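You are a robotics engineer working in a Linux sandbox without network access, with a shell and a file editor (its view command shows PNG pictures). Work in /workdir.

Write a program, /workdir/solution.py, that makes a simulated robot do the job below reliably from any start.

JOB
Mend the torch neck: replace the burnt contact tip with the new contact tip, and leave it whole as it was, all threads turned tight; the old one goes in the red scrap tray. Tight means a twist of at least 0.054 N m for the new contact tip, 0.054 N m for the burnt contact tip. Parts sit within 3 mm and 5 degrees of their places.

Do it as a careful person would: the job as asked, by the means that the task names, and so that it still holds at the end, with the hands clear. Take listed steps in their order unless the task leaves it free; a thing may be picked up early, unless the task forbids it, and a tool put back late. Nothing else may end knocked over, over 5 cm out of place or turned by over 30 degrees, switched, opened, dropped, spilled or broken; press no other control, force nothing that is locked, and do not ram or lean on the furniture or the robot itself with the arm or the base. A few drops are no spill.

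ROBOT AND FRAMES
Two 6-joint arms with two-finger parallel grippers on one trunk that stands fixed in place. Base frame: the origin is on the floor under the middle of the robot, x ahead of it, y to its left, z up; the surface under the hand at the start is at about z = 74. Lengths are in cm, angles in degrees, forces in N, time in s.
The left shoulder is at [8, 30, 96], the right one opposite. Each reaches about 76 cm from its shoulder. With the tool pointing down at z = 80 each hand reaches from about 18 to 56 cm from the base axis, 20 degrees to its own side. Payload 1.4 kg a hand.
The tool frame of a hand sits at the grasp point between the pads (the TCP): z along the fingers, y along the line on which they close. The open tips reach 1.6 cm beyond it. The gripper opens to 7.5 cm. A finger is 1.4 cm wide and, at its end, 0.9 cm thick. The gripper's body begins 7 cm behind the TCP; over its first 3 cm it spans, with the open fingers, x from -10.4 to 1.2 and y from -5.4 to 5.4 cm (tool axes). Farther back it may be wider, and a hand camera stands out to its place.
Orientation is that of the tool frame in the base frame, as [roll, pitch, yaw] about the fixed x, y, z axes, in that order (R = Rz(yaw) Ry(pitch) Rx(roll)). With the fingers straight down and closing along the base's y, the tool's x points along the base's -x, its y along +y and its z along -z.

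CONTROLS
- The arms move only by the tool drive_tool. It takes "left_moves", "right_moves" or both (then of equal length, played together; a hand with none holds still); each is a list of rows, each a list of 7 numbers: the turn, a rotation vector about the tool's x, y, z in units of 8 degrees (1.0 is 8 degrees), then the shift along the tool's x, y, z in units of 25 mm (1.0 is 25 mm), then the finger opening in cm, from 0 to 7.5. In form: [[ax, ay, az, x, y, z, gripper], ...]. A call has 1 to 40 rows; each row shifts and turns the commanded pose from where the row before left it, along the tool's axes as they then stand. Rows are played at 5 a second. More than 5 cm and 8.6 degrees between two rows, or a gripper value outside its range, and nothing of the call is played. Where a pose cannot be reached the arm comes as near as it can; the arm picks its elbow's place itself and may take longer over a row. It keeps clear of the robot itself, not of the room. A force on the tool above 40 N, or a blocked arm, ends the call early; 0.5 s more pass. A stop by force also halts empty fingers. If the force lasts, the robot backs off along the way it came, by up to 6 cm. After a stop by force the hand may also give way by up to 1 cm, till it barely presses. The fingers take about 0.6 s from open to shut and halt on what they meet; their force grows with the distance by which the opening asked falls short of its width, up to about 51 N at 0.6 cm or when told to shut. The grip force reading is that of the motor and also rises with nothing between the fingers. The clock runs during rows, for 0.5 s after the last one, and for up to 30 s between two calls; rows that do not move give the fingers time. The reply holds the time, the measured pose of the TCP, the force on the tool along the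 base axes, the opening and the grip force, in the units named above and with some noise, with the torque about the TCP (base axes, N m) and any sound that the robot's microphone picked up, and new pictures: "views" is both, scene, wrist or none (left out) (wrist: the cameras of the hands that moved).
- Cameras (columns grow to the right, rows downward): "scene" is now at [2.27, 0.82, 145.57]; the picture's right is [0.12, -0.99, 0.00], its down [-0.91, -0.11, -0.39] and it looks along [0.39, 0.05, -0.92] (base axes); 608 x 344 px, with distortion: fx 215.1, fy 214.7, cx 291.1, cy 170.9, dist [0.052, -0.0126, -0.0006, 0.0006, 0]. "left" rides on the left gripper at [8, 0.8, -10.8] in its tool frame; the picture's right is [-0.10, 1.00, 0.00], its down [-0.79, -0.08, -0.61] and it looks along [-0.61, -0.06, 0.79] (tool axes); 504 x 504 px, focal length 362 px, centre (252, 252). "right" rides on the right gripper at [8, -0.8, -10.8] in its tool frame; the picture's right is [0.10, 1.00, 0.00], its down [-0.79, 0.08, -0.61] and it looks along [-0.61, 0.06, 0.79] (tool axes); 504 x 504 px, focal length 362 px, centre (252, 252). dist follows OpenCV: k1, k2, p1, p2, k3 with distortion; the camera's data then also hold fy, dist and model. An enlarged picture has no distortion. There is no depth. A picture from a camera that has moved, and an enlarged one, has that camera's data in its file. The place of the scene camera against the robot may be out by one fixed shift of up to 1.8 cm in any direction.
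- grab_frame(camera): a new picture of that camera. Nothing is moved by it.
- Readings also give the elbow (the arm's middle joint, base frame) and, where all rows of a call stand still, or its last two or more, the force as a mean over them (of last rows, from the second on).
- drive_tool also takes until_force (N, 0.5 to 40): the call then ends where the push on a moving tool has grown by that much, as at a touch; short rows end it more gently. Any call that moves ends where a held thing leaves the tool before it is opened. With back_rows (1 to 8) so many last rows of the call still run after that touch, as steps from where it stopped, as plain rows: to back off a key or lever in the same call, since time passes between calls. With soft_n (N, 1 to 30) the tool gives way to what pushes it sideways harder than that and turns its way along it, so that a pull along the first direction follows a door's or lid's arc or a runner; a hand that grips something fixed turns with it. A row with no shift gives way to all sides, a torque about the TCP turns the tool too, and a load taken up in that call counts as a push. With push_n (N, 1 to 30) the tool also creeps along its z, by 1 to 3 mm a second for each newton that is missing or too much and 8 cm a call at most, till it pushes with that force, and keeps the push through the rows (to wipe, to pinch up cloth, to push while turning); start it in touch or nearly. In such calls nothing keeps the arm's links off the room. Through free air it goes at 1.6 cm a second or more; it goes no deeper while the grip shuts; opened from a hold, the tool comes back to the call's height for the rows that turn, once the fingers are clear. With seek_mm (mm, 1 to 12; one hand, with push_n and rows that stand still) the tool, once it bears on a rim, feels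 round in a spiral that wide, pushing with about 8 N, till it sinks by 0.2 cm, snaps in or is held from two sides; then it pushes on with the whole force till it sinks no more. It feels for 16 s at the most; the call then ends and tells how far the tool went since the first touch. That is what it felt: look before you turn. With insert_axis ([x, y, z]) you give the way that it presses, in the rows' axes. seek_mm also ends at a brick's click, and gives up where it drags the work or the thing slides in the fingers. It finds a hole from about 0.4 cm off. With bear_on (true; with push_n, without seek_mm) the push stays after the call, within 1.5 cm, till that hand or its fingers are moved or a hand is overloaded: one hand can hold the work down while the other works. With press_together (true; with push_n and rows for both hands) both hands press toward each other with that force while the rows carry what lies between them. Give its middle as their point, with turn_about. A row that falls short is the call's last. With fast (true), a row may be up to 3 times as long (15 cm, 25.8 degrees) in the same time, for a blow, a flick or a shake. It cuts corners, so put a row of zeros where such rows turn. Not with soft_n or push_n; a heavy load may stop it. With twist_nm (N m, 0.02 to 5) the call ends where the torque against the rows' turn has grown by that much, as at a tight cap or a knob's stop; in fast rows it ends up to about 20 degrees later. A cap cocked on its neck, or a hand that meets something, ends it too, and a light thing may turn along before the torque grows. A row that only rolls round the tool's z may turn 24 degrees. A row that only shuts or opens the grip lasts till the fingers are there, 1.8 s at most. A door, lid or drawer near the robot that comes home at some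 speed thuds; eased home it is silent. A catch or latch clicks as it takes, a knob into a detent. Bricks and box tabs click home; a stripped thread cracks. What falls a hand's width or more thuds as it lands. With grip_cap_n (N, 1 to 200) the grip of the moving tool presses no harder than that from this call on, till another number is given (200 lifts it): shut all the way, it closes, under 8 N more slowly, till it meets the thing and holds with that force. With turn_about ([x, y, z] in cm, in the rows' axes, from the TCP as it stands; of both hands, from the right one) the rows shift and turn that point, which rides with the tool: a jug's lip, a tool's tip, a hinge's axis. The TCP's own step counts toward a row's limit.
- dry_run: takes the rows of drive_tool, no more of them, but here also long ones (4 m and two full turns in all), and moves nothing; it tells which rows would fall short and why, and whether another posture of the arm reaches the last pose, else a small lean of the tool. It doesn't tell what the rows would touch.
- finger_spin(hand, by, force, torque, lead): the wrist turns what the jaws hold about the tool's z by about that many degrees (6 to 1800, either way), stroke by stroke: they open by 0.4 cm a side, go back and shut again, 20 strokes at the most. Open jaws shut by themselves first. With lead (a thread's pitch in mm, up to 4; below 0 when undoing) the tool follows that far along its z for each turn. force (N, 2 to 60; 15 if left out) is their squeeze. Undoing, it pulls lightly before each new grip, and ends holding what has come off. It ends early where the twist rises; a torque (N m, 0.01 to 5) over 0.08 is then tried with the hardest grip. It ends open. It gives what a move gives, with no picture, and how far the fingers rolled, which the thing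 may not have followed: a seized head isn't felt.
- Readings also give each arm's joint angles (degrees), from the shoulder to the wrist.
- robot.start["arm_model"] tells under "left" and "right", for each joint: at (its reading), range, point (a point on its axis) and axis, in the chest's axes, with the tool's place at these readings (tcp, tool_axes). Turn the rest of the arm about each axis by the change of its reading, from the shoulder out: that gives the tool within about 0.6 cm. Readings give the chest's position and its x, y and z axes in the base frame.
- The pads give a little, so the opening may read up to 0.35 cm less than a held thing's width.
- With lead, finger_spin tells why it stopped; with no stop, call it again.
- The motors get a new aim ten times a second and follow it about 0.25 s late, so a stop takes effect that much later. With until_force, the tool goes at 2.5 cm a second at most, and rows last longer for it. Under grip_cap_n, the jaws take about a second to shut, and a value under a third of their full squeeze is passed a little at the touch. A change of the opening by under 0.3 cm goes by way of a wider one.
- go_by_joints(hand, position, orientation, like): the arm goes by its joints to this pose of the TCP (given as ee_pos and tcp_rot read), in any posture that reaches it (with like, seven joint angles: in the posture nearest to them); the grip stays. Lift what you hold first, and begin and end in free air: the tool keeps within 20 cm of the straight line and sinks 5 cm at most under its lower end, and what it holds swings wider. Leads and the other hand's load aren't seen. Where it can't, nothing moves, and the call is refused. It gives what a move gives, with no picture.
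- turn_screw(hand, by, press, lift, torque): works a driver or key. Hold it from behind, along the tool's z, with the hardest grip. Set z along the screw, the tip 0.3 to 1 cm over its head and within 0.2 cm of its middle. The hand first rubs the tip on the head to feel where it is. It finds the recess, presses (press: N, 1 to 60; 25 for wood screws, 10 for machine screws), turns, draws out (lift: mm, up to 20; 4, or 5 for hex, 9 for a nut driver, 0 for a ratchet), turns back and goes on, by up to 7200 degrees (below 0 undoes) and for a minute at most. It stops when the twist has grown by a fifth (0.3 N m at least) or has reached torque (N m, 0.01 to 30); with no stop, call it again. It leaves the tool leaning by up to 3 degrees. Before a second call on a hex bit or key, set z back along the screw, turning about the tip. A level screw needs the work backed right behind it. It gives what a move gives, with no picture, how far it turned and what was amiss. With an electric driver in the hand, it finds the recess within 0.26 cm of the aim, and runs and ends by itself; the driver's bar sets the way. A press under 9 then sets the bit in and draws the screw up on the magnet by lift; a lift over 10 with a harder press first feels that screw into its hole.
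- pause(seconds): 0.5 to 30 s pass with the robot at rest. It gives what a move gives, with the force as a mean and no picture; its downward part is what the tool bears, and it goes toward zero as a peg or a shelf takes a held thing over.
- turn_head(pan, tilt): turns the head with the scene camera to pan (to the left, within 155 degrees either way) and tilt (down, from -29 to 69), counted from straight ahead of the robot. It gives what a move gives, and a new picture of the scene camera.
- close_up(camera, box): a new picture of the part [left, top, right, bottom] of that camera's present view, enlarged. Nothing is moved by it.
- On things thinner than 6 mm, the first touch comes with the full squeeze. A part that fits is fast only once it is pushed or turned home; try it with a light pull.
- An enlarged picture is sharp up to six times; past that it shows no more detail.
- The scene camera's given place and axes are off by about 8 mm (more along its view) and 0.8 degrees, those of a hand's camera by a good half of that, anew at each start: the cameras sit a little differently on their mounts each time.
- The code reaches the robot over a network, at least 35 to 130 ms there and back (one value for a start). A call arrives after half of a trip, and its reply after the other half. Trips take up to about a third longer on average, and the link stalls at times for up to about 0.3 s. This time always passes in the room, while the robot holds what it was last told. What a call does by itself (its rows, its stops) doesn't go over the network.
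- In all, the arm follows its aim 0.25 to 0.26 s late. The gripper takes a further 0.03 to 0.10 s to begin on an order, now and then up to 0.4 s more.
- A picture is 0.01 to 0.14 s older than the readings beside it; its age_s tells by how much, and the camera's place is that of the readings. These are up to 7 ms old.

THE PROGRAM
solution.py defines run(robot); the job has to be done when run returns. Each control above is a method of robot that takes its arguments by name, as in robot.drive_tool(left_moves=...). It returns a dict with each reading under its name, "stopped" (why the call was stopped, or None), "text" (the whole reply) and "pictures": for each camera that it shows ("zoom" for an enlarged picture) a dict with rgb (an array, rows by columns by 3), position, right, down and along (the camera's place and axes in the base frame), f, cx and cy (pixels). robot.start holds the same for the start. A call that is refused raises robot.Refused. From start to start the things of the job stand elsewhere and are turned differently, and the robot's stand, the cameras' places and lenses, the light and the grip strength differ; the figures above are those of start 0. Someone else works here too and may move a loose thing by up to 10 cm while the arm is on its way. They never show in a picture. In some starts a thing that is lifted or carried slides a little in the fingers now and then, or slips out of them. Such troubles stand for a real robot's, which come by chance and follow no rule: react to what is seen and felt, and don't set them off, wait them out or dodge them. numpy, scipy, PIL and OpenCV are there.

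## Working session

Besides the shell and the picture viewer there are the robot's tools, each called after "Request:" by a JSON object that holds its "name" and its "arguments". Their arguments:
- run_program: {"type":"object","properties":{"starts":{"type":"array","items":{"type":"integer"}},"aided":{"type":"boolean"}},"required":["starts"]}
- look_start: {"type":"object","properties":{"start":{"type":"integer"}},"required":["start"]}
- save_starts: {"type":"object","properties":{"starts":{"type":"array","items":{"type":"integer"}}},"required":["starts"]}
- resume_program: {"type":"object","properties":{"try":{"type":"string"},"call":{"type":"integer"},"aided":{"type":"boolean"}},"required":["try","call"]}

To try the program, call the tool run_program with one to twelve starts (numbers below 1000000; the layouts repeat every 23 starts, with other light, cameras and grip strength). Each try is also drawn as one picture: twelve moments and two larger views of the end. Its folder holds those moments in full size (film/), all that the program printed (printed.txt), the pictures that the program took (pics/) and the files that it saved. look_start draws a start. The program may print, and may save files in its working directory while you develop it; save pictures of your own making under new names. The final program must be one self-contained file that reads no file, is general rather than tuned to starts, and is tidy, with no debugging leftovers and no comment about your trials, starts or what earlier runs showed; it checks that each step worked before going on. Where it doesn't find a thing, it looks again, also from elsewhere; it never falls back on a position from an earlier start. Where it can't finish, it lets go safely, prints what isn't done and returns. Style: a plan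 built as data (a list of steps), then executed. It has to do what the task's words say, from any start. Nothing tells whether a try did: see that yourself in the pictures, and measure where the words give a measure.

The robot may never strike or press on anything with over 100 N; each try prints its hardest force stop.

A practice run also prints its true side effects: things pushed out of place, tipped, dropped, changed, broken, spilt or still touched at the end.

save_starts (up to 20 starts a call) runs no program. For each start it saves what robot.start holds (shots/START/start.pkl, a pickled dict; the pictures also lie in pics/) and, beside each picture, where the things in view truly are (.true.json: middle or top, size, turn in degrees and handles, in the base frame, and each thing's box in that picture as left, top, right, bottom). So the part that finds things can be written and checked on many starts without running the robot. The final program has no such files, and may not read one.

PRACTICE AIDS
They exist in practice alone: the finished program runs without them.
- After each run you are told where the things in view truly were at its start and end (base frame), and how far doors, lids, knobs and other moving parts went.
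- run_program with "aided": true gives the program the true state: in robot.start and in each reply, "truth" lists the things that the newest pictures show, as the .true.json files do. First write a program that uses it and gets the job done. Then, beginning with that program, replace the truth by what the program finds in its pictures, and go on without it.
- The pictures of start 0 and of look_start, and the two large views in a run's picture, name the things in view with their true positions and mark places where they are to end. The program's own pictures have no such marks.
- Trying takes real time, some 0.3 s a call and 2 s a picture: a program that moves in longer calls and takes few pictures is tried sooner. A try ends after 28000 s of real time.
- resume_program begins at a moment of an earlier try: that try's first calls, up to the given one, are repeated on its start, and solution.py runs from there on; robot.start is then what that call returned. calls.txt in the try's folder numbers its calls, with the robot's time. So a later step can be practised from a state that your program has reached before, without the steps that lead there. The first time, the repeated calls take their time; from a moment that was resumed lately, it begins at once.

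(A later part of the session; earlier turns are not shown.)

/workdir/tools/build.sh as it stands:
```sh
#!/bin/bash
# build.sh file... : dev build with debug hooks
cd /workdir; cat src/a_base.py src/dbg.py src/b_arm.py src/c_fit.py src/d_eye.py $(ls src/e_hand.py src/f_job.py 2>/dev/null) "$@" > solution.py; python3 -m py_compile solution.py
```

Request:
{"name": "run_program", "arguments": {"starts": [200,201,202,203,204,205,206,207,208,209,210,211]}}

```text
start 200: the program ran to its end; ended at 1245 s after 586 calls; force stops 0; side effects: none; picture: runs/037_start200/film.png
truly, at the start (base frame, cm): new contact tip middle [37.4, -17.4, 76.1], turned -164.0 degrees; gas nozzle middle [36.7, -12.7, 87.9], turned -135.0 degrees; red scrap tray top [42.7, 8.2, 74.4], turned 45.0 degrees; leaflet middle [54.5, -41.0, 87.3], turned -129.0 degrees; red scrap tray middle [42.7, 8.2, 75.4], turned -135.0 degrees; green plug middle [62.9, 35.6, 74.7], turned -45.0 degrees; black plug middle [67.3, 34.6, 74.7], turned -45.0 degrees; yellow plug middle [68.9, 30.7, 74.7], turned -45.0 degrees; red plug middle [73.3, 29.5, 74.7], turned -45.0 degrees; blue plug middle [74.2, 24.9, 74.7], turned -45.0 degrees
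truly, at the end (base frame, cm): gas nozzle middle [36.7, -12.7, 87.9], turned -110.0 degrees; burnt contact tip middle [43.7, 8.9, 76.5], turned -165.0 degrees; red scrap tray top [42.7, 8.2, 74.4], turned 45.0 degrees; leaflet middle [54.5, -41.0, 87.3], turned -129.0 degrees; green plug middle [62.9, 35.6, 74.7], turned -45.0 degrees; red scrap tray middle [42.7, 8.2, 75.4], turned -135.0 degrees; black plug middle [67.3, 34.6, 74.7], turned -45.0 degrees
Trouble: the right arm stopped: stopped in row 12 (right hand): the held thing left the tool; the commanded pose is now the measured one
Trouble: there is no way to grip the nozzle where it is
Trouble: there is no way to grip the nozzle where it is
Trouble: the left arm stopped: stopped in row 9 (left hand): the held thing left the tool; the commanded pose is now the measured one
Trouble: the nozzle has to be gripped anew
Done: the new tip is tight, the nozzle is on, and the burnt tip is in the scrap tray.

start 201: the program ran to its end; ended at 1105 s after 555 calls; force stops 0; side effects: none; picture: runs/037_start201/film.png
truly, at the start (base frame, cm): new contact tip middle [44.8, 2.1, 76.1], turned 45.0 degrees; gas nozzle middle [39.9, 7.0, 87.9], turned -90.0 degrees; red scrap tray top [29.4, 26.0, 74.4], turned 90.0 degrees; red scrap tray middle [29.4, 26.0, 75.4], turned -90.0 degrees; leaflet middle [63.3, -6.3, 87.3], turned -76.0 degrees; green plug middle [24.2, 59.7, 74.7], turned 0.0 degrees; black plug middle [28.1, 62.1, 74.7], turned 0.0 degrees
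truly, at the end (base frame, cm): new contact tip middle [39.9, 7.0, 88.9], turned 136.0 degrees; gas nozzle middle [39.9, 7.0, 87.9], turned -27.0 degrees; burnt contact tip middle [30.5, 26.0, 75.0], turned -98.0 degrees; red scrap tray top [29.4, 26.1, 74.4], turned 90.0 degrees; red scrap tray middle [29.4, 26.1, 75.4], turned -90.0 degrees; green plug middle [24.2, 59.7, 74.7], turned 0.0 degrees; yellow plug middle [32.0, 60.5, 74.7], turned 0.0 degrees; blue plug middle [39.8, 60.1, 74.7], turned 0.0 degrees; red plug middle [35.9, 62.7, 74.7], turned 0.0 degrees
Trouble: the left arm stopped: stopped in row 19 (left hand): the held thing left the tool; the commanded pose is now the measured one
Trouble: there is no way to grip the nozzle where it is
Trouble: the right arm stopped: stopped in row 2 (right hand): the arm was blocked; the commanded pose is now the measured one
Done: the new tip is tight, the nozzle is on, and the burnt tip is in the scrap tray.

start 202: the program ran to its end; ended at 875 s after 419 calls; force stops 0; side effects: none; picture: runs/037_start202/film.png
truly, at the start (base frame, cm): new contact tip middle [43.0, -13.3, 76.1], turned -112.0 degrees; gas nozzle middle [44.9, 2.0, 87.9], turned -90.0 degrees; red scrap tray top [34.4, 21.0, 74.4], turned 90.0 degrees; red scrap tray middle [34.4, 21.0, 75.4], turned -90.0 degrees; blue plug middle [44.8, 55.1, 74.7], turned 0.0 degrees; yellow plug middle [37.0, 55.5, 74.7], turned 0.0 degrees; red plug middle [40.9, 57.7, 74.7], turned 0.0 degrees; leaflet middle [68.6, 2.4, 87.3], turned -98.0 degrees
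truly, at the end (base frame, cm): new contact tip middle [44.9, 2.0, 88.9], turned -96.0 degrees; gas nozzle middle [44.9, 2.0, 87.9], turned -90.0 degrees; burnt contact tip middle [34.4, 20.9, 76.5], turned -19.0 degrees; red scrap tray top [34.4, 21.0, 74.4], turned 90.0 degrees; green plug middle [29.2, 54.7, 74.7], turned 0.0 degrees; yellow plug middle [37.0, 55.5, 74.7], turned 0.0 degrees; black plug middle [33.1, 57.1, 74.7], turned 0.0 degrees; red scrap tray middle [34.4, 21.0, 75.4], turned -90.0 degrees; red plug middle [40.9, 57.7, 74.7], turned 0.0 degrees; blue plug middle [44.8, 55.1, 74.7], turned 0.0 degrees
Done: the new tip is tight, the nozzle is on, and the burnt tip is in the scrap tray.

start 203: the program ran to its end; ended at 1072 s after 551 calls; force stops 0; side effects: none; picture: runs/037_start203/film.png
truly, at the start (base frame, cm): gas nozzle middle [39.9, 7.0, 87.9], turned -90.0 degrees; red scrap tray top [29.4, 26.0, 74.4], turned 90.0 degrees; red scrap tray middle [29.4, 26.0, 75.4], turned -90.0 degrees; leaflet middle [61.8, 7.5, 87.3], turned -82.0 degrees
truly, at the end (base frame, cm): new contact tip middle [39.9, 7.0, 88.9], turned -141.0 degrees; gas nozzle middle [39.9, 7.0, 87.9], turned -133.0 degrees; burnt contact tip middle [30.8, 25.7, 75.0], turned 78.0 degrees; red scrap tray top [29.4, 26.0, 74.4], turned 90.0 degrees; red scrap tray middle [29.4, 26.0, 75.4], turned -90.0 degrees; green plug middle [24.2, 59.7, 74.7], turned 0.0 degrees; yellow plug middle [32.0, 60.5, 74.7], turned 0.0 degrees; black plug middle [28.1, 62.1, 74.7], turned 0.0 degrees; blue plug middle [39.8, 60.1, 74.7], turned 0.0 degrees; red plug middle [35.9, 62.7, 74.7], turned 0.0 degrees
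Trouble: the left arm stopped: stopped in row 14 (left hand): the held thing left the tool; the commanded pose is now the measured one
Trouble: the right arm stopped: stopped in row 2 (right hand): the arm was blocked; the commanded pose is now the measured one
Trouble: a place is out of the right arm's reach
Done: the new tip is tight, the nozzle is on, and the burnt tip is in the scrap tray.

start 204: the program ran to its end; ended at 841 s after 406 calls; force stops 0; side effects: none; picture: runs/037_start204/film.png
truly, at the start (base frame, cm): new contact tip middle [56.1, -24.9, 76.1], turned 20.0 degrees; gas nozzle middle [44.9, -13.0, 87.9], turned -90.0 degrees; red scrap tray top [34.4, 6.0, 74.4], turned 90.0 degrees; yellow plug middle [37.0, 40.5, 74.7], turned 0.0 degrees; blue plug middle [44.8, 40.1, 74.7], turned 0.0 degrees; red plug middle [40.9, 42.7, 74.7], turned 0.0 degrees; black plug middle [33.1, 42.1, 74.7], turned 0.0 degrees; green plug middle [29.2, 39.7, 74.7], turned 0.0 degrees; red scrap tray middle [34.4, 6.0, 75.4], turned -90.0 degrees; leaflet middle [67.1, -0.2, 87.3], turned -100.0 degrees
truly, at the end (base frame, cm): new contact tip middle [44.9, -13.0, 88.9], turned 85.0 degrees; gas nozzle middle [44.9, -13.0, 87.9], turned -90.0 degrees; burnt contact tip middle [34.8, 6.5, 76.5], turned -3.0 degrees; red scrap tray top [34.4, 6.0, 74.4], turned 90.0 degrees; green plug middle [29.2, 39.7, 74.7], turned 0.0 degrees; black plug middle [33.1, 42.1, 74.7], turned 0.0 degrees; yellow plug middle [37.0, 40.5, 74.7], turned 0.0 degrees; red plug middle [40.9, 42.7, 74.7], turned 0.0 degrees; blue plug middle [44.8, 40.1, 74.7], turned 0.0 degrees; red scrap tray middle [34.4, 6.0, 75.4], turned -90.0 degrees
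Done: the new tip is tight, the nozzle is on, and the burnt tip is in the scrap tray.

start 205: the program ran to its end; ended at 1030 s after 501 calls; force stops 0; side effects: none; picture: runs/037_start205/film.png
truly, at the start (base frame, cm): new contact tip middle [41.5, -17.8, 76.1], turned 79.0 degrees; gas nozzle middle [43.8, -12.7, 87.9], turned -135.0 degrees; red scrap tray top [49.8, 8.2, 74.4], turned 45.0 degrees; red scrap tray middle [49.8, 8.2, 75.4], turned -135.0 degrees; leaflet middle [73.0, -27.6, 87.3], turned -135.0 degrees; green plug middle [69.9, 35.6, 74.7], turned -45.0 degrees; black plug middle [74.4, 34.6, 74.7], turned -45.0 degrees; yellow plug middle [76.0, 30.7, 74.7], turned -45.0 degrees; red plug middle [80.3, 29.5, 74.7], turned -45.0 degrees; blue plug middle [81.2, 24.9, 74.7], turned -45.0 degrees
truly, at the end (base frame, cm): new contact tip middle [43.8, -12.7, 88.9], turned 133.0 degrees; gas nozzle middle [43.7, -12.7, 87.9], turned -127.0 degrees; burnt contact tip middle [49.3, 8.1, 75.0], turned 127.0 degrees; red scrap tray top [49.8, 8.2, 74.4], turned 45.0 degrees; red scrap tray middle [49.8, 8.2, 75.4], turned -135.0 degrees
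Trouble: the right arm stopped: stopped in row 17 (right hand): the held thing left the tool; the commanded pose is now the measured one
Trouble: there is no way to grip the nozzle where it is
Trouble: the right arm stopped: stopped in row 2 (right hand): the arm was blocked; the commanded pose is now the measured one
Done: the new tip is tight, the nozzle is on, and the burnt tip is in the scrap tray.

start 206: the program ran to its end; ended at 1066 s after 526 calls; force stops 0; side effects: none; picture: runs/037_start206/film.png
truly, at the start (base frame, cm): new contact tip middle [29.3, -5.8, 76.1], turned -14.0 degrees; gas nozzle middle [39.9, -3.0, 87.9], turned -90.0 degrees; red scrap tray top [48.7, -6.0, 74.4], turned 15.0 degrees; blue plug middle [39.8, 50.1, 74.7], turned 0.0 degrees; yellow plug middle [32.0, 50.5, 74.7], turned 0.0 degrees; red plug middle [35.9, 52.7, 74.7], turned 0.0 degrees; black plug middle [28.1, 52.1, 74.7], turned 0.0 degrees; green plug middle [24.2, 49.7, 74.7], turned 0.0 degrees; red scrap tray middle [48.7, -6.0, 75.4], turned -165.0 degrees; leaflet middle [72.4, -4.1, 87.3], turned -94.0 degrees
truly, at the end (base frame, cm): new contact tip middle [39.9, -3.0, 88.9], turned 26.0 degrees; gas nozzle middle [39.9, -3.0, 87.9], turned 44.0 degrees; burnt contact tip middle [49.5, -5.3, 76.5], turned -43.0 degrees; red scrap tray top [48.7, -6.0, 74.4], turned 15.0 degrees; yellow plug middle [32.0, 50.5, 74.7], turned 0.0 degrees; green plug middle [24.2, 49.7, 74.7], turned 0.0 degrees; black plug middle [28.1, 52.1, 74.7], turned 0.0 degrees; blue plug middle [39.8, 50.1, 74.7], turned 0.0 degrees; red plug middle [35.9, 52.7, 74.7], turned 0.0 degrees
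Trouble: the right arm stopped: stopped in row 15 (right hand): the held thing left the tool; the commanded pose is now the measured one
Trouble: the right arm stopped: stopped in row 19 (right hand): the held thing left the tool; the commanded pose is now the measured one
Trouble: the nozzle has to be gripped anew
Trouble: the right arm stopped: stopped in row 2 (right hand): the arm was blocked; the commanded pose is now the measured one
Done: the new tip is tight, the nozzle is on, and the burnt tip is in the scrap tray.

start 207: the program ran to its end; ended at 1349 s after 654 calls; force stops 0; side effects: tn nozzle on the floor; picture: runs/037_start207/film.png
truly, at the start (base frame, cm): new contact tip middle [52.5, -8.3, 76.1], turned -7.0 degrees; gas nozzle middle [44.9, -8.0, 87.9], turned -90.0 degrees; red scrap tray top [34.4, 11.0, 74.4], turned 90.0 degrees; yellow plug middle [37.0, 45.5, 74.7], turned 0.0 degrees; blue plug middle [44.8, 45.1, 74.7], turned 0.0 degrees; red plug middle [40.9, 47.7, 74.7], turned 0.0 degrees; green plug middle [29.2, 44.7, 74.7], turned 0.0 degrees; black plug middle [33.1, 47.1, 74.7], turned 0.0 degrees; red scrap tray middle [34.4, 11.0, 75.4], turned -90.0 degrees; leaflet middle [66.0, 0.5, 87.3], turned -91.0 degrees
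truly, at the end (base frame, cm): new contact tip middle [44.9, -8.0, 88.9], turned 59.0 degrees; burnt contact tip middle [35.0, 11.7, 76.5], turned -4.0 degrees; red scrap tray top [34.4, 11.0, 74.4], turned 90.0 degrees; green plug middle [29.2, 44.7, 74.7], turned 0.0 degrees; black plug middle [33.1, 47.1, 74.7], turned 0.0 degrees; yellow plug middle [37.0, 45.5, 74.7], turned 0.0 degrees; red plug middle [40.9, 47.7, 74.7], turned 0.0 degrees; blue plug middle [44.8, 45.1, 74.7], turned 0.0 degrees; red scrap tray middle [34.4, 11.0, 75.4], turned -90.0 degrees
Trouble: the right arm stopped: stopped in row 15 (right hand): the held thing left the tool; the commanded pose is now the measured one
Trouble: the nozzle has to be gripped anew
Trouble: the right arm stopped: stopped in row 11 (right hand): the held thing left the tool; the commanded pose is now the measured one
Trouble: a place is out of the right arm's reach
Trouble: there is no way to grip the nozzle where it is
Trouble: the right arm stopped: stopped in row 2 (right hand): the arm was blocked; the commanded pose is now the measured one
Trouble: the right arm stopped: stopped in row 11 (right hand): the held thing left the tool; the commanded pose is now the measured one
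Trouble: the nozzle is not to be seen
Trouble: the nozzle is not to be seen
Trouble: the nozzle is not to be seen
Trouble: the nozzle is not to be seen
Trouble: the nozzle is not to be seen
Not done: push the nozzle back on

start 208: the program ran to its end; ended at 964 s after 452 calls; force stops 0; side effects: none; picture: runs/037_start208/film.png
truly, at the start (base frame, cm): new contact tip middle [47.4, -21.2, 76.1], turned -42.0 degrees; gas nozzle middle [44.9, -3.0, 87.9], turned -90.0 degrees; red scrap tray top [34.4, 16.0, 74.4], turned 90.0 degrees; red scrap tray middle [34.4, 16.0, 75.4], turned -90.0 degrees; yellow plug middle [37.0, 50.5, 74.7], turned 0.0 degrees; blue plug middle [44.8, 50.1, 74.7], turned 0.0 degrees; green plug middle [29.2, 49.7, 74.7], turned 0.0 degrees; red plug middle [40.9, 52.7, 74.7], turned 0.0 degrees; black plug middle [33.1, 52.1, 74.7], turned 0.0 degrees; leaflet middle [63.6, -4.1, 87.3], turned -89.0 degrees
truly, at the end (base frame, cm): new contact tip middle [44.9, -3.0, 88.9], turned 61.0 degrees; gas nozzle middle [44.9, -3.0, 87.9], turned -84.0 degrees; burnt contact tip middle [35.3, 17.4, 76.5], turned -13.0 degrees; red scrap tray top [34.4, 16.0, 74.4], turned 90.0 degrees; green plug middle [29.2, 49.7, 74.7], turned 0.0 degrees; black plug middle [33.1, 52.1, 74.7], turned 0.0 degrees; yellow plug middle [37.0, 50.5, 74.7], turned 0.0 degrees; red plug middle [40.9, 52.7, 74.7], turned 0.0 degrees; blue plug middle [44.8, 50.1, 74.7], turned 0.0 degrees; red scrap tray middle [34.4, 16.0, 75.4], turned -90.0 degrees
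Trouble: the nozzle has to be gripped anew
Done: the new tip is tight, the nozzle is on, and the burnt tip is in the scrap tray.

start 209: the program ran to its end; ended at 815 s after 394 calls; force stops 0; side effects: none; picture: runs/037_start209/film.png
truly, at the start (base frame, cm): gas nozzle middle [44.9, 7.0, 87.9], turned -90.0 degrees; red scrap tray top [34.4, 26.0, 74.4], turned 90.0 degrees; red scrap tray middle [34.4, 26.0, 75.4], turned -90.0 degrees; blue plug middle [44.8, 60.1, 74.7], turned 0.0 degrees; leaflet middle [71.8, 17.6, 87.3], turned -71.0 degrees
truly, at the end (base frame, cm): new contact tip middle [44.9, 7.0, 88.9], turned 40.0 degrees; gas nozzle middle [44.9, 7.0, 87.9], turned -89.0 degrees; burnt contact tip middle [34.7, 26.0, 76.5], turned -150.0 degrees; red scrap tray top [34.4, 26.0, 74.4], turned 90.0 degrees; red scrap tray middle [34.4, 26.0, 75.4], turned -90.0 degrees; green plug middle [29.2, 59.7, 74.7], turned 0.0 degrees; yellow plug middle [37.0, 60.5, 74.7], turned 0.0 degrees; black plug middle [33.1, 62.1, 74.7], turned 0.0 degrees; blue plug middle [44.8, 60.1, 74.7], turned 0.0 degrees
Done: the new tip is tight, the nozzle is on, and the burnt tip is in the scrap tray.

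start 210: the program ran to its end; ended at 905 s after 435 calls; force stops 0; side effects: none; picture: runs/037_start210/film.png
truly, at the start (base frame, cm): new contact tip middle [62.4, 7.8, 76.1], turned -151.0 degrees; gas nozzle middle [44.9, 7.0, 87.9], turned -90.0 degrees; red scrap tray top [36.6, 4.9, 74.4], turned 49.0 degrees; red scrap tray middle [36.6, 4.9, 75.4], turned -131.0 degrees; blue plug middle [44.8, 60.1, 74.7], turned 0.0 degrees; yellow plug middle [37.0, 60.5, 74.7], turned 0.0 degrees; red plug middle [40.9, 62.7, 74.7], turned 0.0 degrees
truly, at the end (base frame, cm): new contact tip middle [44.9, 7.0, 88.9], turned -95.0 degrees; gas nozzle middle [44.9, 7.0, 87.9], turned -90.0 degrees; burnt contact tip middle [36.9, 4.8, 76.5], turned -88.0 degrees; red scrap tray top [36.6, 4.9, 74.4], turned 49.0 degrees; green plug middle [29.2, 59.7, 74.7], turned 0.0 degrees; yellow plug middle [37.0, 60.5, 74.7], turned 0.0 degrees; black plug middle [33.1, 62.1, 74.7], turned 0.0 degrees; red scrap tray middle [36.6, 4.9, 75.4], turned -131.0 degrees
Trouble: the scrap tray has moved
Done: the new tip is tight, the nozzle is on, and the burnt tip is in the scrap tray.

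start 211: the program ran to its end; ended at 874 s after 435 calls; force stops 0; side effects: none; picture: runs/037_start211/film.png
truly, at the start (base frame, cm): new contact tip middle [51.0, 7.6, 76.1], turned 132.0 degrees; gas nozzle middle [48.0, 1.3, 87.9], turned -45.0 degrees; red scrap tray top [48.2, -10.9, 74.4], turned 83.0 degrees; leaflet middle [62.7, 32.5, 87.3], turned -35.0 degrees; red scrap tray middle [48.2, -10.9, 75.4], turned -97.0 degrees
truly, at the end (base frame, cm): new contact tip middle [48.0, 1.3, 88.9], turned -114.0 degrees; gas nozzle middle [48.0, 1.4, 87.9], turned -44.0 degrees; burnt contact tip middle [49.6, -9.8, 75.0], turned -67.0 degrees; red scrap tray top [48.2, -10.9, 74.4], turned 83.0 degrees; leaflet middle [62.7, 32.5, 87.3], turned -35.0 degrees; red scrap tray middle [48.2, -10.9, 75.4], turned -97.0 degrees
Done: the new tip is tight, the nozzle is on, and the burnt tip is in the scrap tray.
```

```bash
cd /workdir; ls runs/037_start207 runs/037_start207/pics | head -40; wc runs/037_start207/calls.txt; head -c 1500 runs/037_start207/calls.txt; echo; for s in 200 201 203 205 206 207; do echo == $s; grep -nE "left the tool|blocked" runs/037_start$s/calls.txt | cut -c1-260; done
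```

```text
runs/037_start207:
calls.txt
film
film.png
pics
printed.txt
solution.py

runs/037_start207/pics:
000_left.json
000_left.png
000_right.json
000_right.png
000_scene.json
000_scene.png
001_scene.json
001_scene.png
007_zoom.json
007_zoom.png
009_zoom.json
009_zoom.png
010_zoom.json
010_zoom.png
013_zoom.json
013_zoom.png
014_zoom.json
014_zoom.png
015_right.json
015_right.png
016_zoom.json
016_zoom.png
019_zoom.json
019_zoom.png
020_zoom.json
020_zoom.png
021_right.json
021_right.png
022_zoom.json
022_zoom.png
024_zoom.json
  654  2616 14955 runs/037_start207/calls.txt
1 1.2 s turn_head
2 2.0 s go_by_joints
3 5.4 s drive_tool
4 6.2 s go_by_joints
5 9.6 s drive_tool
6 9.6 s close_up
7 13.8 s drive_tool
8 13.8 s close_up
9 14.1 s close_up
10 19.0 s drive_tool
11 19.0 s close_up
12 19.2 s close_up
13 19.4 s grab_frame
14 19.8 s close_up
15 24.5 s drive_tool
16 24.5 s close_up
17 24.7 s close_up
18 24.9 s grab_frame
19 25.2 s close_up
20 29.4 s drive_tool
21 29.5 s close_up
22 29.7 s close_up
23 29.8 s grab_frame
24 30.0 s close_up
25 34.9 s drive_tool
26 35.0 s close_up
27 35.1 s close_up
28 35.3 s grab_frame
29 35.5 s close_up
30 40.0 s drive_tool
31 40.0 s grab_frame
32 40.3 s close_up
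33 46.6 s drive_tool
34 46.7 s grab_frame
35 47.0 s close_up
36 53.1 s drive_tool
37 53.1 s grab_frame
38 53.4 s close_up
39 58.3 s drive_tool
40 58.3 s grab_frame
41 58.7 s close_up
42 63.5 s drive_tool
43 63.5 s grab_frame
44 63.8 s close_up
45 71.3 s drive_tool
46 73.3 s drive_tool
47 73.4 s grab_frame
48 73.7 s close_up
49 75.4 s go_by_joints
50 77.8 s drive_tool
51 77.8 s close_up
52 81.5 s drive_tool
53 81.5 s close_up
54 83.5 s drive_tool
55 85.0 s drive_tool
56 86.5 s drive_tool
57 87.9 s drive_tool
58 89.2 s drive_tool
59 90.6 s drive_tool
60 92.2 s drive_tool
61 95.6 s drive_tool
62 95.7 s close_up
63 103.7 s drive_tool
64 105.3 s pause
65 106.1 s go_by_joints
66 106.8 s go_by_joints
67 108.4 s drive_tool
68 110.8 s drive_tool
69 113.7 s drive_tool
70 115.4 s drive_tool
71 115.5 s grab_frame
72 115.8 s grab_frame
73 120.9 s drive_tool
74 121.0 s clos
== 200
== 201
== 203
== 205
== 206
== 207
```

View /workdir/runs/037_start207/film.png

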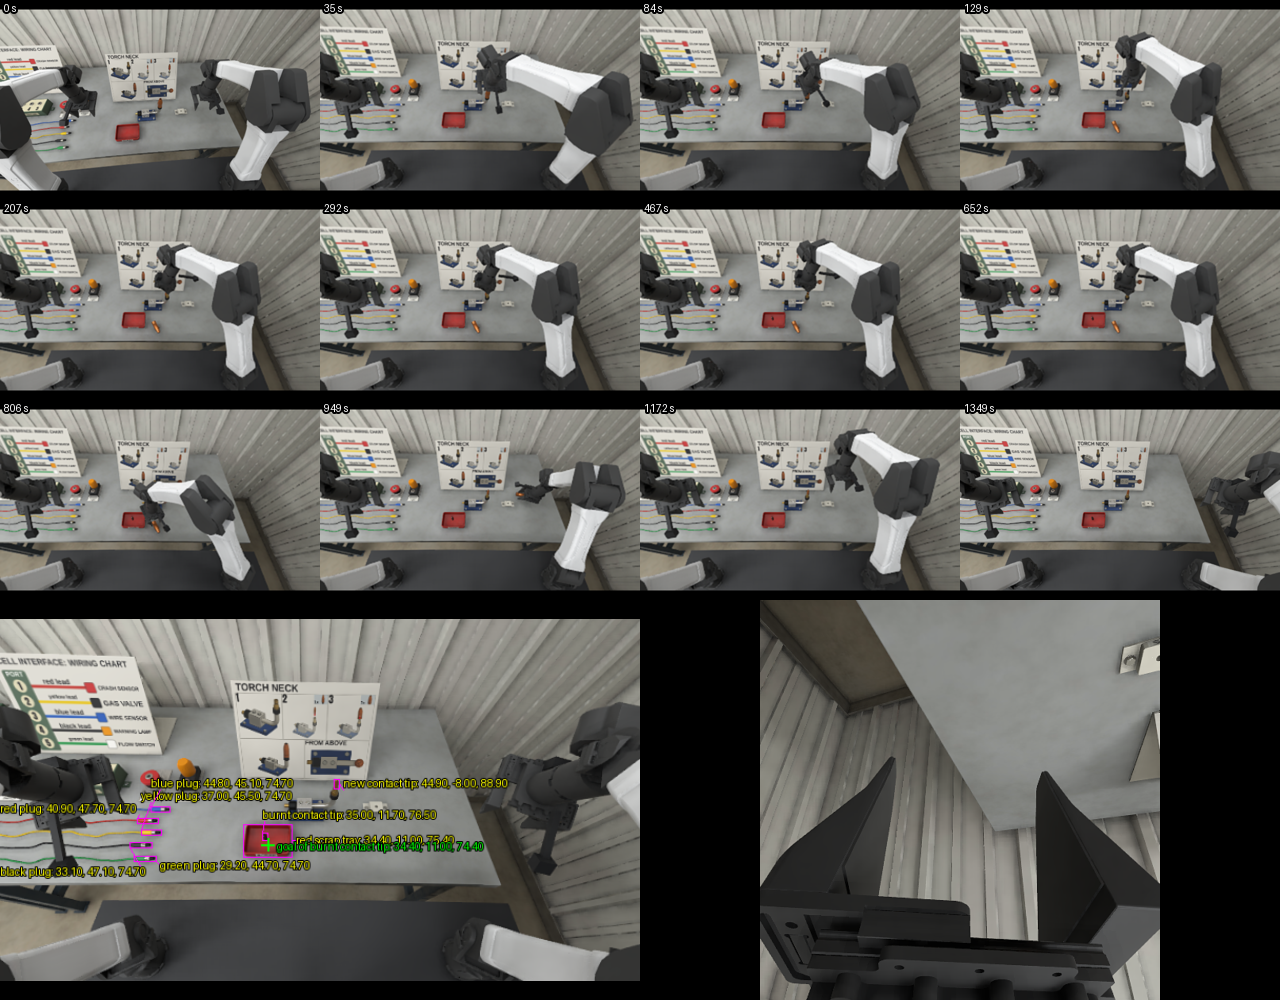

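```bash
cd /workdir; cat src/dbg.py src/z_dev.py
```

```text
import pickle, atexit, traceback
np.set_printoptions(precision=2, suppress=True, linewidth=180)
LOG = []
LOGF = open("log.txt", "w")
def log(*a):
    print(*a, file=LOGF, flush=True)
def dump():
    pickle.dump(LOG, open("log.pkl", "wb"))
def note(kind, **k):
    arm = k.pop("arm", None)
    if arm is not None:
        k.update(side=arm.side, q=arm.q.copy(), slack=arm.slack.copy(), errors=arm.errors.copy(), opening=arm.opening, camera=arm.camera(), eye=arm.eye(), t=arm.reply["t"])
    for n in list(k):
        if isinstance(k[n], Sighting): k[n] = (k[n].origin, k[n].axis, k[n].quality)
        if isinstance(k[n], Shape): k[n] = [a for a, b in globals().items() if b is k[n]][0]
    if "picture" in k:
        k["picture"] = dict(k["picture"]); k["picture"]["rgb"] = cv2.imencode(".png", k["picture"]["rgb"], [cv2.IMWRITE_PNG_COMPRESSION, 1])[1]
    if "what" in k: k["what"] = str(k["what"])
    k["kind"] = kind; k["call"] = CALLS[0]; LOG.append(k)
    if kind == "sight":
        f = Sighting(*k["found"]); w = f.moved(k["camera"]); h = f.moved(k["eye"])
        log(f"#{CALLS[0]} t{k['t']:.0f} sight {k['shape']} q{f.quality:.2f} s{k['score']:.2f} room", w.origin, np.degrees(w.axis[:2]).round(1), "tool", h.origin, np.degrees(h.axis[:2]).round(1))
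    elif kind == "calibrate":
        log("calibrate", k["errors"], "rms %.2f" % np.sqrt(np.mean(k["rest"] ** 2)))
    elif kind == "finger":
        log("finger", k["opening"], k["ray"], np.array(k["widths"]))
    else:
        log(f"#{CALLS[0]} t{CALLS[1]:.0f}", kind, *[f"{a}={b}" for a, b in k.items() if a not in ("kind", "call", "picture", "q", "slack", "errors", "camera", "eye", "side")])
CALLS = [0, 0]
SEEN = {}
def watch(things):
    for t in things:
        if "centre" in t and ("tip" in t["name"] or "nozzle" in t["name"] or "tray" in t["name"]):
            now = np.r_[t["centre"], t["tilt"] / 10]
            if t["name"] not in SEEN or np.abs(now - SEEN[t["name"]]).max() > 0.15:
                SEEN[t["name"]] = now; log(f"#{CALLS[0]}   TRUE", t["name"], t["centre"], "tilt", t["tilt"], "yaw", t["yaw"])
class Spy:
    def __init__(s, robot):
        s._r = robot; s.start = robot.start; s.Refused = robot.Refused
    def __getattr__(s, name):
        f = getattr(s._r, name)
        def g(**k):
            r = f(**k); CALLS[0] += 1; CALLS[1] = r.get("t", CALLS[1])
            if r.get("truth"): watch(r["truth"])
            if name not in ("close_up", "grab_frame"):
                odd = [l for l in r["text"].split("\n") if not l.startswith(("t:", "left_", "right_", "chest", "head", "right joints", "left joints"))]
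                LOG.append(dict(kind="call", call=CALLS[0], name=name, args=k, reply={a: b for a, b in r.items() if a not in ("pictures", "text", "truth")}))
                if odd or r["stopped"]: log(f"#{CALLS[0]} !!", name, r["stopped"], odd)
            return r
        return g
def state(arm, tag=""):
    T = arm.tool()
    log(f"#{CALLS[0]} t{arm.reply['t']:.0f} {tag}", T[:3, 3], "lag", (arm.q - arm.aim).round(1) if arm.aim is not None else None, "f", arm.force, "m", arm.moment, "o", arm.opening, arm.reply[arm.side + "_grasp_force"])
def truth(r, name):
    for t in r.get("truth", []):
        if t["name"] == name and "centre" in t: return np.array(t["centre"])



_run = run
def run(robot):
    try: _run(Spy(robot))
    finally: dump()
```

```bash
cd /workdir; diff <(grep -vE '^\s*note\(' runs/036_start112/solution.py) solution.py | grep -vE '^< ' | head -150; echo; grep -nE '^\s*note\(' src/[a-f]_*.py | cut -c1-190
```

```text
0a1,9
> """Replace the burnt contact tip of a torch neck with the new one.
> 
> The job is the list PLAN at the end of this file. Each of its steps has an action and a test of whether it is done;
> run() always takes the first step that is not done, so that after a slip or a miss it goes on from where things are.
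> 
> The head camera finds the things on the bench. The hand camera, once calibrated on the neck, fits models of the
> turned parts to its pictures, and the joints are nudged against their friction till the part is where it should be.
> Lengths are in cm, angles in degrees unless radians are named, and forces in N.
> """
118,175d126
715d665
2016,2021d1965

src/b_arm.py:286:        note("settle", miss=miss * np.array(tolerance)[[0, 1, 2, 3, 3, 4]], tries=_)
src/d_eye.py:139:        note("neck", neck=self.neck, score=best)
src/d_eye.py:166:        note("tray", tray=tray if tray is None else np.r_[tray[:2, 3], yaw_of(tray[:3, 0])], score=best)
src/e_hand.py:191:        note("sight", arm=self, picture=picture, found=found, shape=shape, guess=guess, score=score)
src/e_hand.py:208:                note("sight", arm=self, picture=picture, found=found, shape=part.shape, guess=start, score=guess.quality)
src/e_hand.py:261:            note("fingertip", side_=side, at=at, top=evidence[side].max())
src/e_hand.py:280:        note("calibrate", errors=result.x, rest=result.fun[:-len(result.x)])
src/e_hand.py:393:            note("pull", aim=round(aimed, 1), rose=round(rose, 2), force=self.force)
src/f_job.py:37:        note("overview", picture=self.picture)
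src/f_job.py:70:            note("survey", name=part.name, likely=[(p.origin, p.axis, round(p.quality, 2)) for p in part.likely])
src/f_job.py:163:                    note("grip", name=part.name, hand=grip[0].side, yaw=round(wrapped(grip[1] - grip[0].bearing(part.middle()))), lean=grip[2])
src/f_job.py:167:                note("grip", name=part.name, fallback=fallback[0].side, yaw=round(wrapped(fallback[1] - fallback[0].bearing(part.middle()))), lean=fallback[2])
src/f_job.py:209:            note("ELSEWHERE", name=part.name, guess=guess.origin, found=part.place and part.place.origin)
src/f_job.py:260:        note("drag", name=part.name, hand=hand.side, middle=part.middle(), shift=shift, opening=round(opening, 1), z=tool[:3, 2], y=tool[:3, 1], axis=part.place.axis)
src/f_job.py:303:        note("put_down", point=point, yaw=round(yaw - hand.bearing(point)), lean=round(lean), bare=round(bare[tuple(cell_of(point))], 1), first=point is first[0])
src/f_job.py:312:        note("down", rest=(hand.tool() - target)[:3, 3], force=hand.force)
src/f_job.py:340:        note("strokes", lean=lean, low=low - hand.bearing(neck), high=high - hand.bearing(neck))
src/f_job.py:357:        note("stroke", twist=twist, lag=(hand.q - hand.aim).round(1), force=hand.force, moment=hand.moment, at=apply(hand.tool(), HELD) - self.bench.neck, o=hand.opening)
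src/f_job.py:378:        note("height", name=part.name, height=height, plain=found.origin - neck)
src/f_job.py:428:            note("peck", aim=aim - mouth, foot=apply(hand.tool(), hand.hold.origin) - mouth, rim=round(rim - mouth[2], 2), force=hand.force)
src/f_job.py:436:            note("off", seen=off, along=along)
src/f_job.py:518:        note("hand", arm=hand, picture=picture)
src/f_job.py:532:                note("tray_way", along=along, height=height, yaw=round(way[0] - hand.bearing(point)), lean=way[1])
src/f_job.py:552:            note("turned", foot=apply(hand.tool(), hand.hold.origin) - self.bench.neck, force=hand.force)
src/f_job.py:594:            note("push", foot=apply(hand.tool(), hand.hold.origin) - neck, force=hand.force, tilt=np.degrees(hand.hold.moved(hand.tool()).axis[:2]))
src/f_job.py:666:        note("TROUBLE", what=trouble if isinstance(trouble, Trouble) else "CRASH " + traceback.format_exc())
src/f_job.py:681:        note("STEP", name=step.name)
```

```bash
cd /workdir; grep -l "left the tool" runs/0*/log.txt | tr '\n' ' '; echo; ls runs | sed 's/_start.*//' | uniq -c | tail -16 | tr '\n' ';'; echo; grep -h "left the tool" runs/0{2,3}*/log.txt | cut -c1-200 | head -30
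```

```text
runs/027_start36/log.txt runs/031_start34/log.txt runs/031_start36/log.txt runs/032_start0/log.txt runs/032_start11/log.txt runs/032_start3/log.txt runs/032_start6/log.txt runs/034_start0/log.txt runs/034_start13/log.txt runs/034_start15/log.txt runs/035_start104/log.txt 
      1 022;     12 023;     11 024;      1 025;      4 026;     12 027;      1 028;     12 029;      2 030;     12 031;     12 032;     12 033;     12 034;     12 035;     12 036;     12 037;
#57 !! drive_tool stopped in row 27 (right hand): the held thing left the tool; the commanded pose is now the measured one ['stopped in row 27 (right hand): the held thing left the tool; the commanded
#57 t98 TROUBLE what=the right arm stopped: stopped in row 27 (right hand): the held thing left the tool; the commanded pose is now the measured one
#64 !! drive_tool stopped in row 23 (left hand): the held thing left the tool; the commanded pose is now the measured one ['stopped in row 23 (left hand): the held thing left the tool; the commanded p
#64 t106 TROUBLE what=the left arm stopped: stopped in row 23 (left hand): the held thing left the tool; the commanded pose is now the measured one
#380 !! drive_tool stopped in row 9 (right hand): the held thing left the tool; the commanded pose is now the measured one ['heard: thud', 'stopped in row 9 (right hand): the held thing left the tool;
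#380 t821 TROUBLE what=the right arm stopped: stopped in row 9 (right hand): the held thing left the tool; the commanded pose is now the measured one
#403 !! drive_tool stopped in row 14 (right hand): the held thing left the tool; the commanded pose is now the measured one ['heard: thud', 'stopped in row 14 (right hand): the held thing left the too
#403 t847 TROUBLE what=the right arm stopped: stopped in row 14 (right hand): the held thing left the tool; the commanded pose is now the measured one
#183 !! drive_tool stopped in row 14 (left hand): the held thing left the tool; the commanded pose is now the measured one ['stopped in row 14 (left hand): the held thing left the tool; the commanded 
#183 t385 TROUBLE what=the left arm stopped: stopped in row 14 (left hand): the held thing left the tool; the commanded pose is now the measured one
#415 !! drive_tool stopped in row 20 (left hand): the held thing left the tool; the commanded pose is now the measured one ['stopped in row 20 (left hand): the held thing left the tool; the commanded 
#415 t907 TROUBLE what=the left arm stopped: stopped in row 20 (left hand): the held thing left the tool; the commanded pose is now the measured one
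#227 !! drive_tool stopped in row 9 (right hand): the held thing left the tool; the commanded pose is now the measured one ['stopped in row 9 (right hand): the held thing left the tool; the commanded 
#227 t476 TROUBLE what=the right arm stopped: stopped in row 9 (right hand): the held thing left the tool; the commanded pose is now the measured one
#254 !! drive_tool stopped in row 12 (right hand): the held thing left the tool; the commanded pose is now the measured one ['stopped in row 12 (right hand): the held thing left the tool; the commande
#254 t523 TROUBLE what=the right arm stopped: stopped in row 12 (right hand): the held thing left the tool; the commanded pose is now the measured one
#66 !! drive_tool stopped in row 29 (right hand): the held thing left the tool; the commanded pose is now the measured one ['heard: thud', 'stopped in row 29 (right hand): the held thing left the tool
#66 t117 TROUBLE what=the right arm stopped: stopped in row 29 (right hand): the held thing left the tool; the commanded pose is now the measured one
#66 !! drive_tool stopped in row 27 (right hand): the held thing left the tool; the commanded pose is now the measured one ['heard: thud', 'stopped in row 27 (right hand): the held thing left the tool
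#66 t120 TROUBLE what=the right arm stopped: stopped in row 27 (right hand): the held thing left the tool; the commanded pose is now the measured one
#465 !! drive_tool stopped in row 7 (right hand): the held thing left the tool; the commanded pose is now the measured one ['stopped in row 7 (right hand): the held thing left the tool; the commanded 
#465 t985 TROUBLE what=the right arm stopped: stopped in row 7 (right hand): the held thing left the tool; the commanded pose is now the measured one
#535 !! drive_tool stopped in row 16 (right hand): the held thing left the tool; the commanded pose is now the measured one ['heard: thud', 'hardest press of base, trunk or arm so far: 41 N', 'stops s
#535 t1114 TROUBLE what=the right arm stopped: stopped in row 16 (right hand): the held thing left the tool; the commanded pose is now the measured one
#63 !! drive_tool stopped in row 15 (right hand): the held thing left the tool; the commanded pose is now the measured one ['heard: thud, thud', 'stopped in row 15 (right hand): the held thing left th
#63 t111 TROUBLE what=the right arm stopped: stopped in row 15 (right hand): the held thing left the tool; the commanded pose is now the measured one
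#246 !! drive_tool stopped in row 2 (right hand): the held thing left the tool; the commanded pose is now the measured one ['stopped in row 2 (right hand): the held thing left the tool; the commanded 
#246 t496 TROUBLE what=the right arm stopped: stopped in row 2 (right hand): the held thing left the tool; the commanded pose is now the measured one
#225 !! drive_tool stopped in row 9 (right hand): the held thing left the tool; the commanded pose is now the measured one ['stopped in row 9 (right hand): the held thing left the tool; the commanded 
#225 t458 TROUBLE what=the right arm stopped: stopped in row 9 (right hand): the held thing left the tool; the commanded pose is now the measured one
```

```bash
cd /workdir; bash tools/build.sh src/z_dev.py; cd tmp; python3 smoke.py | tail -3
```

```text
attrs {'T', 'tolist', 'astype'}
unused ['state', 'truth'] []
ok
```

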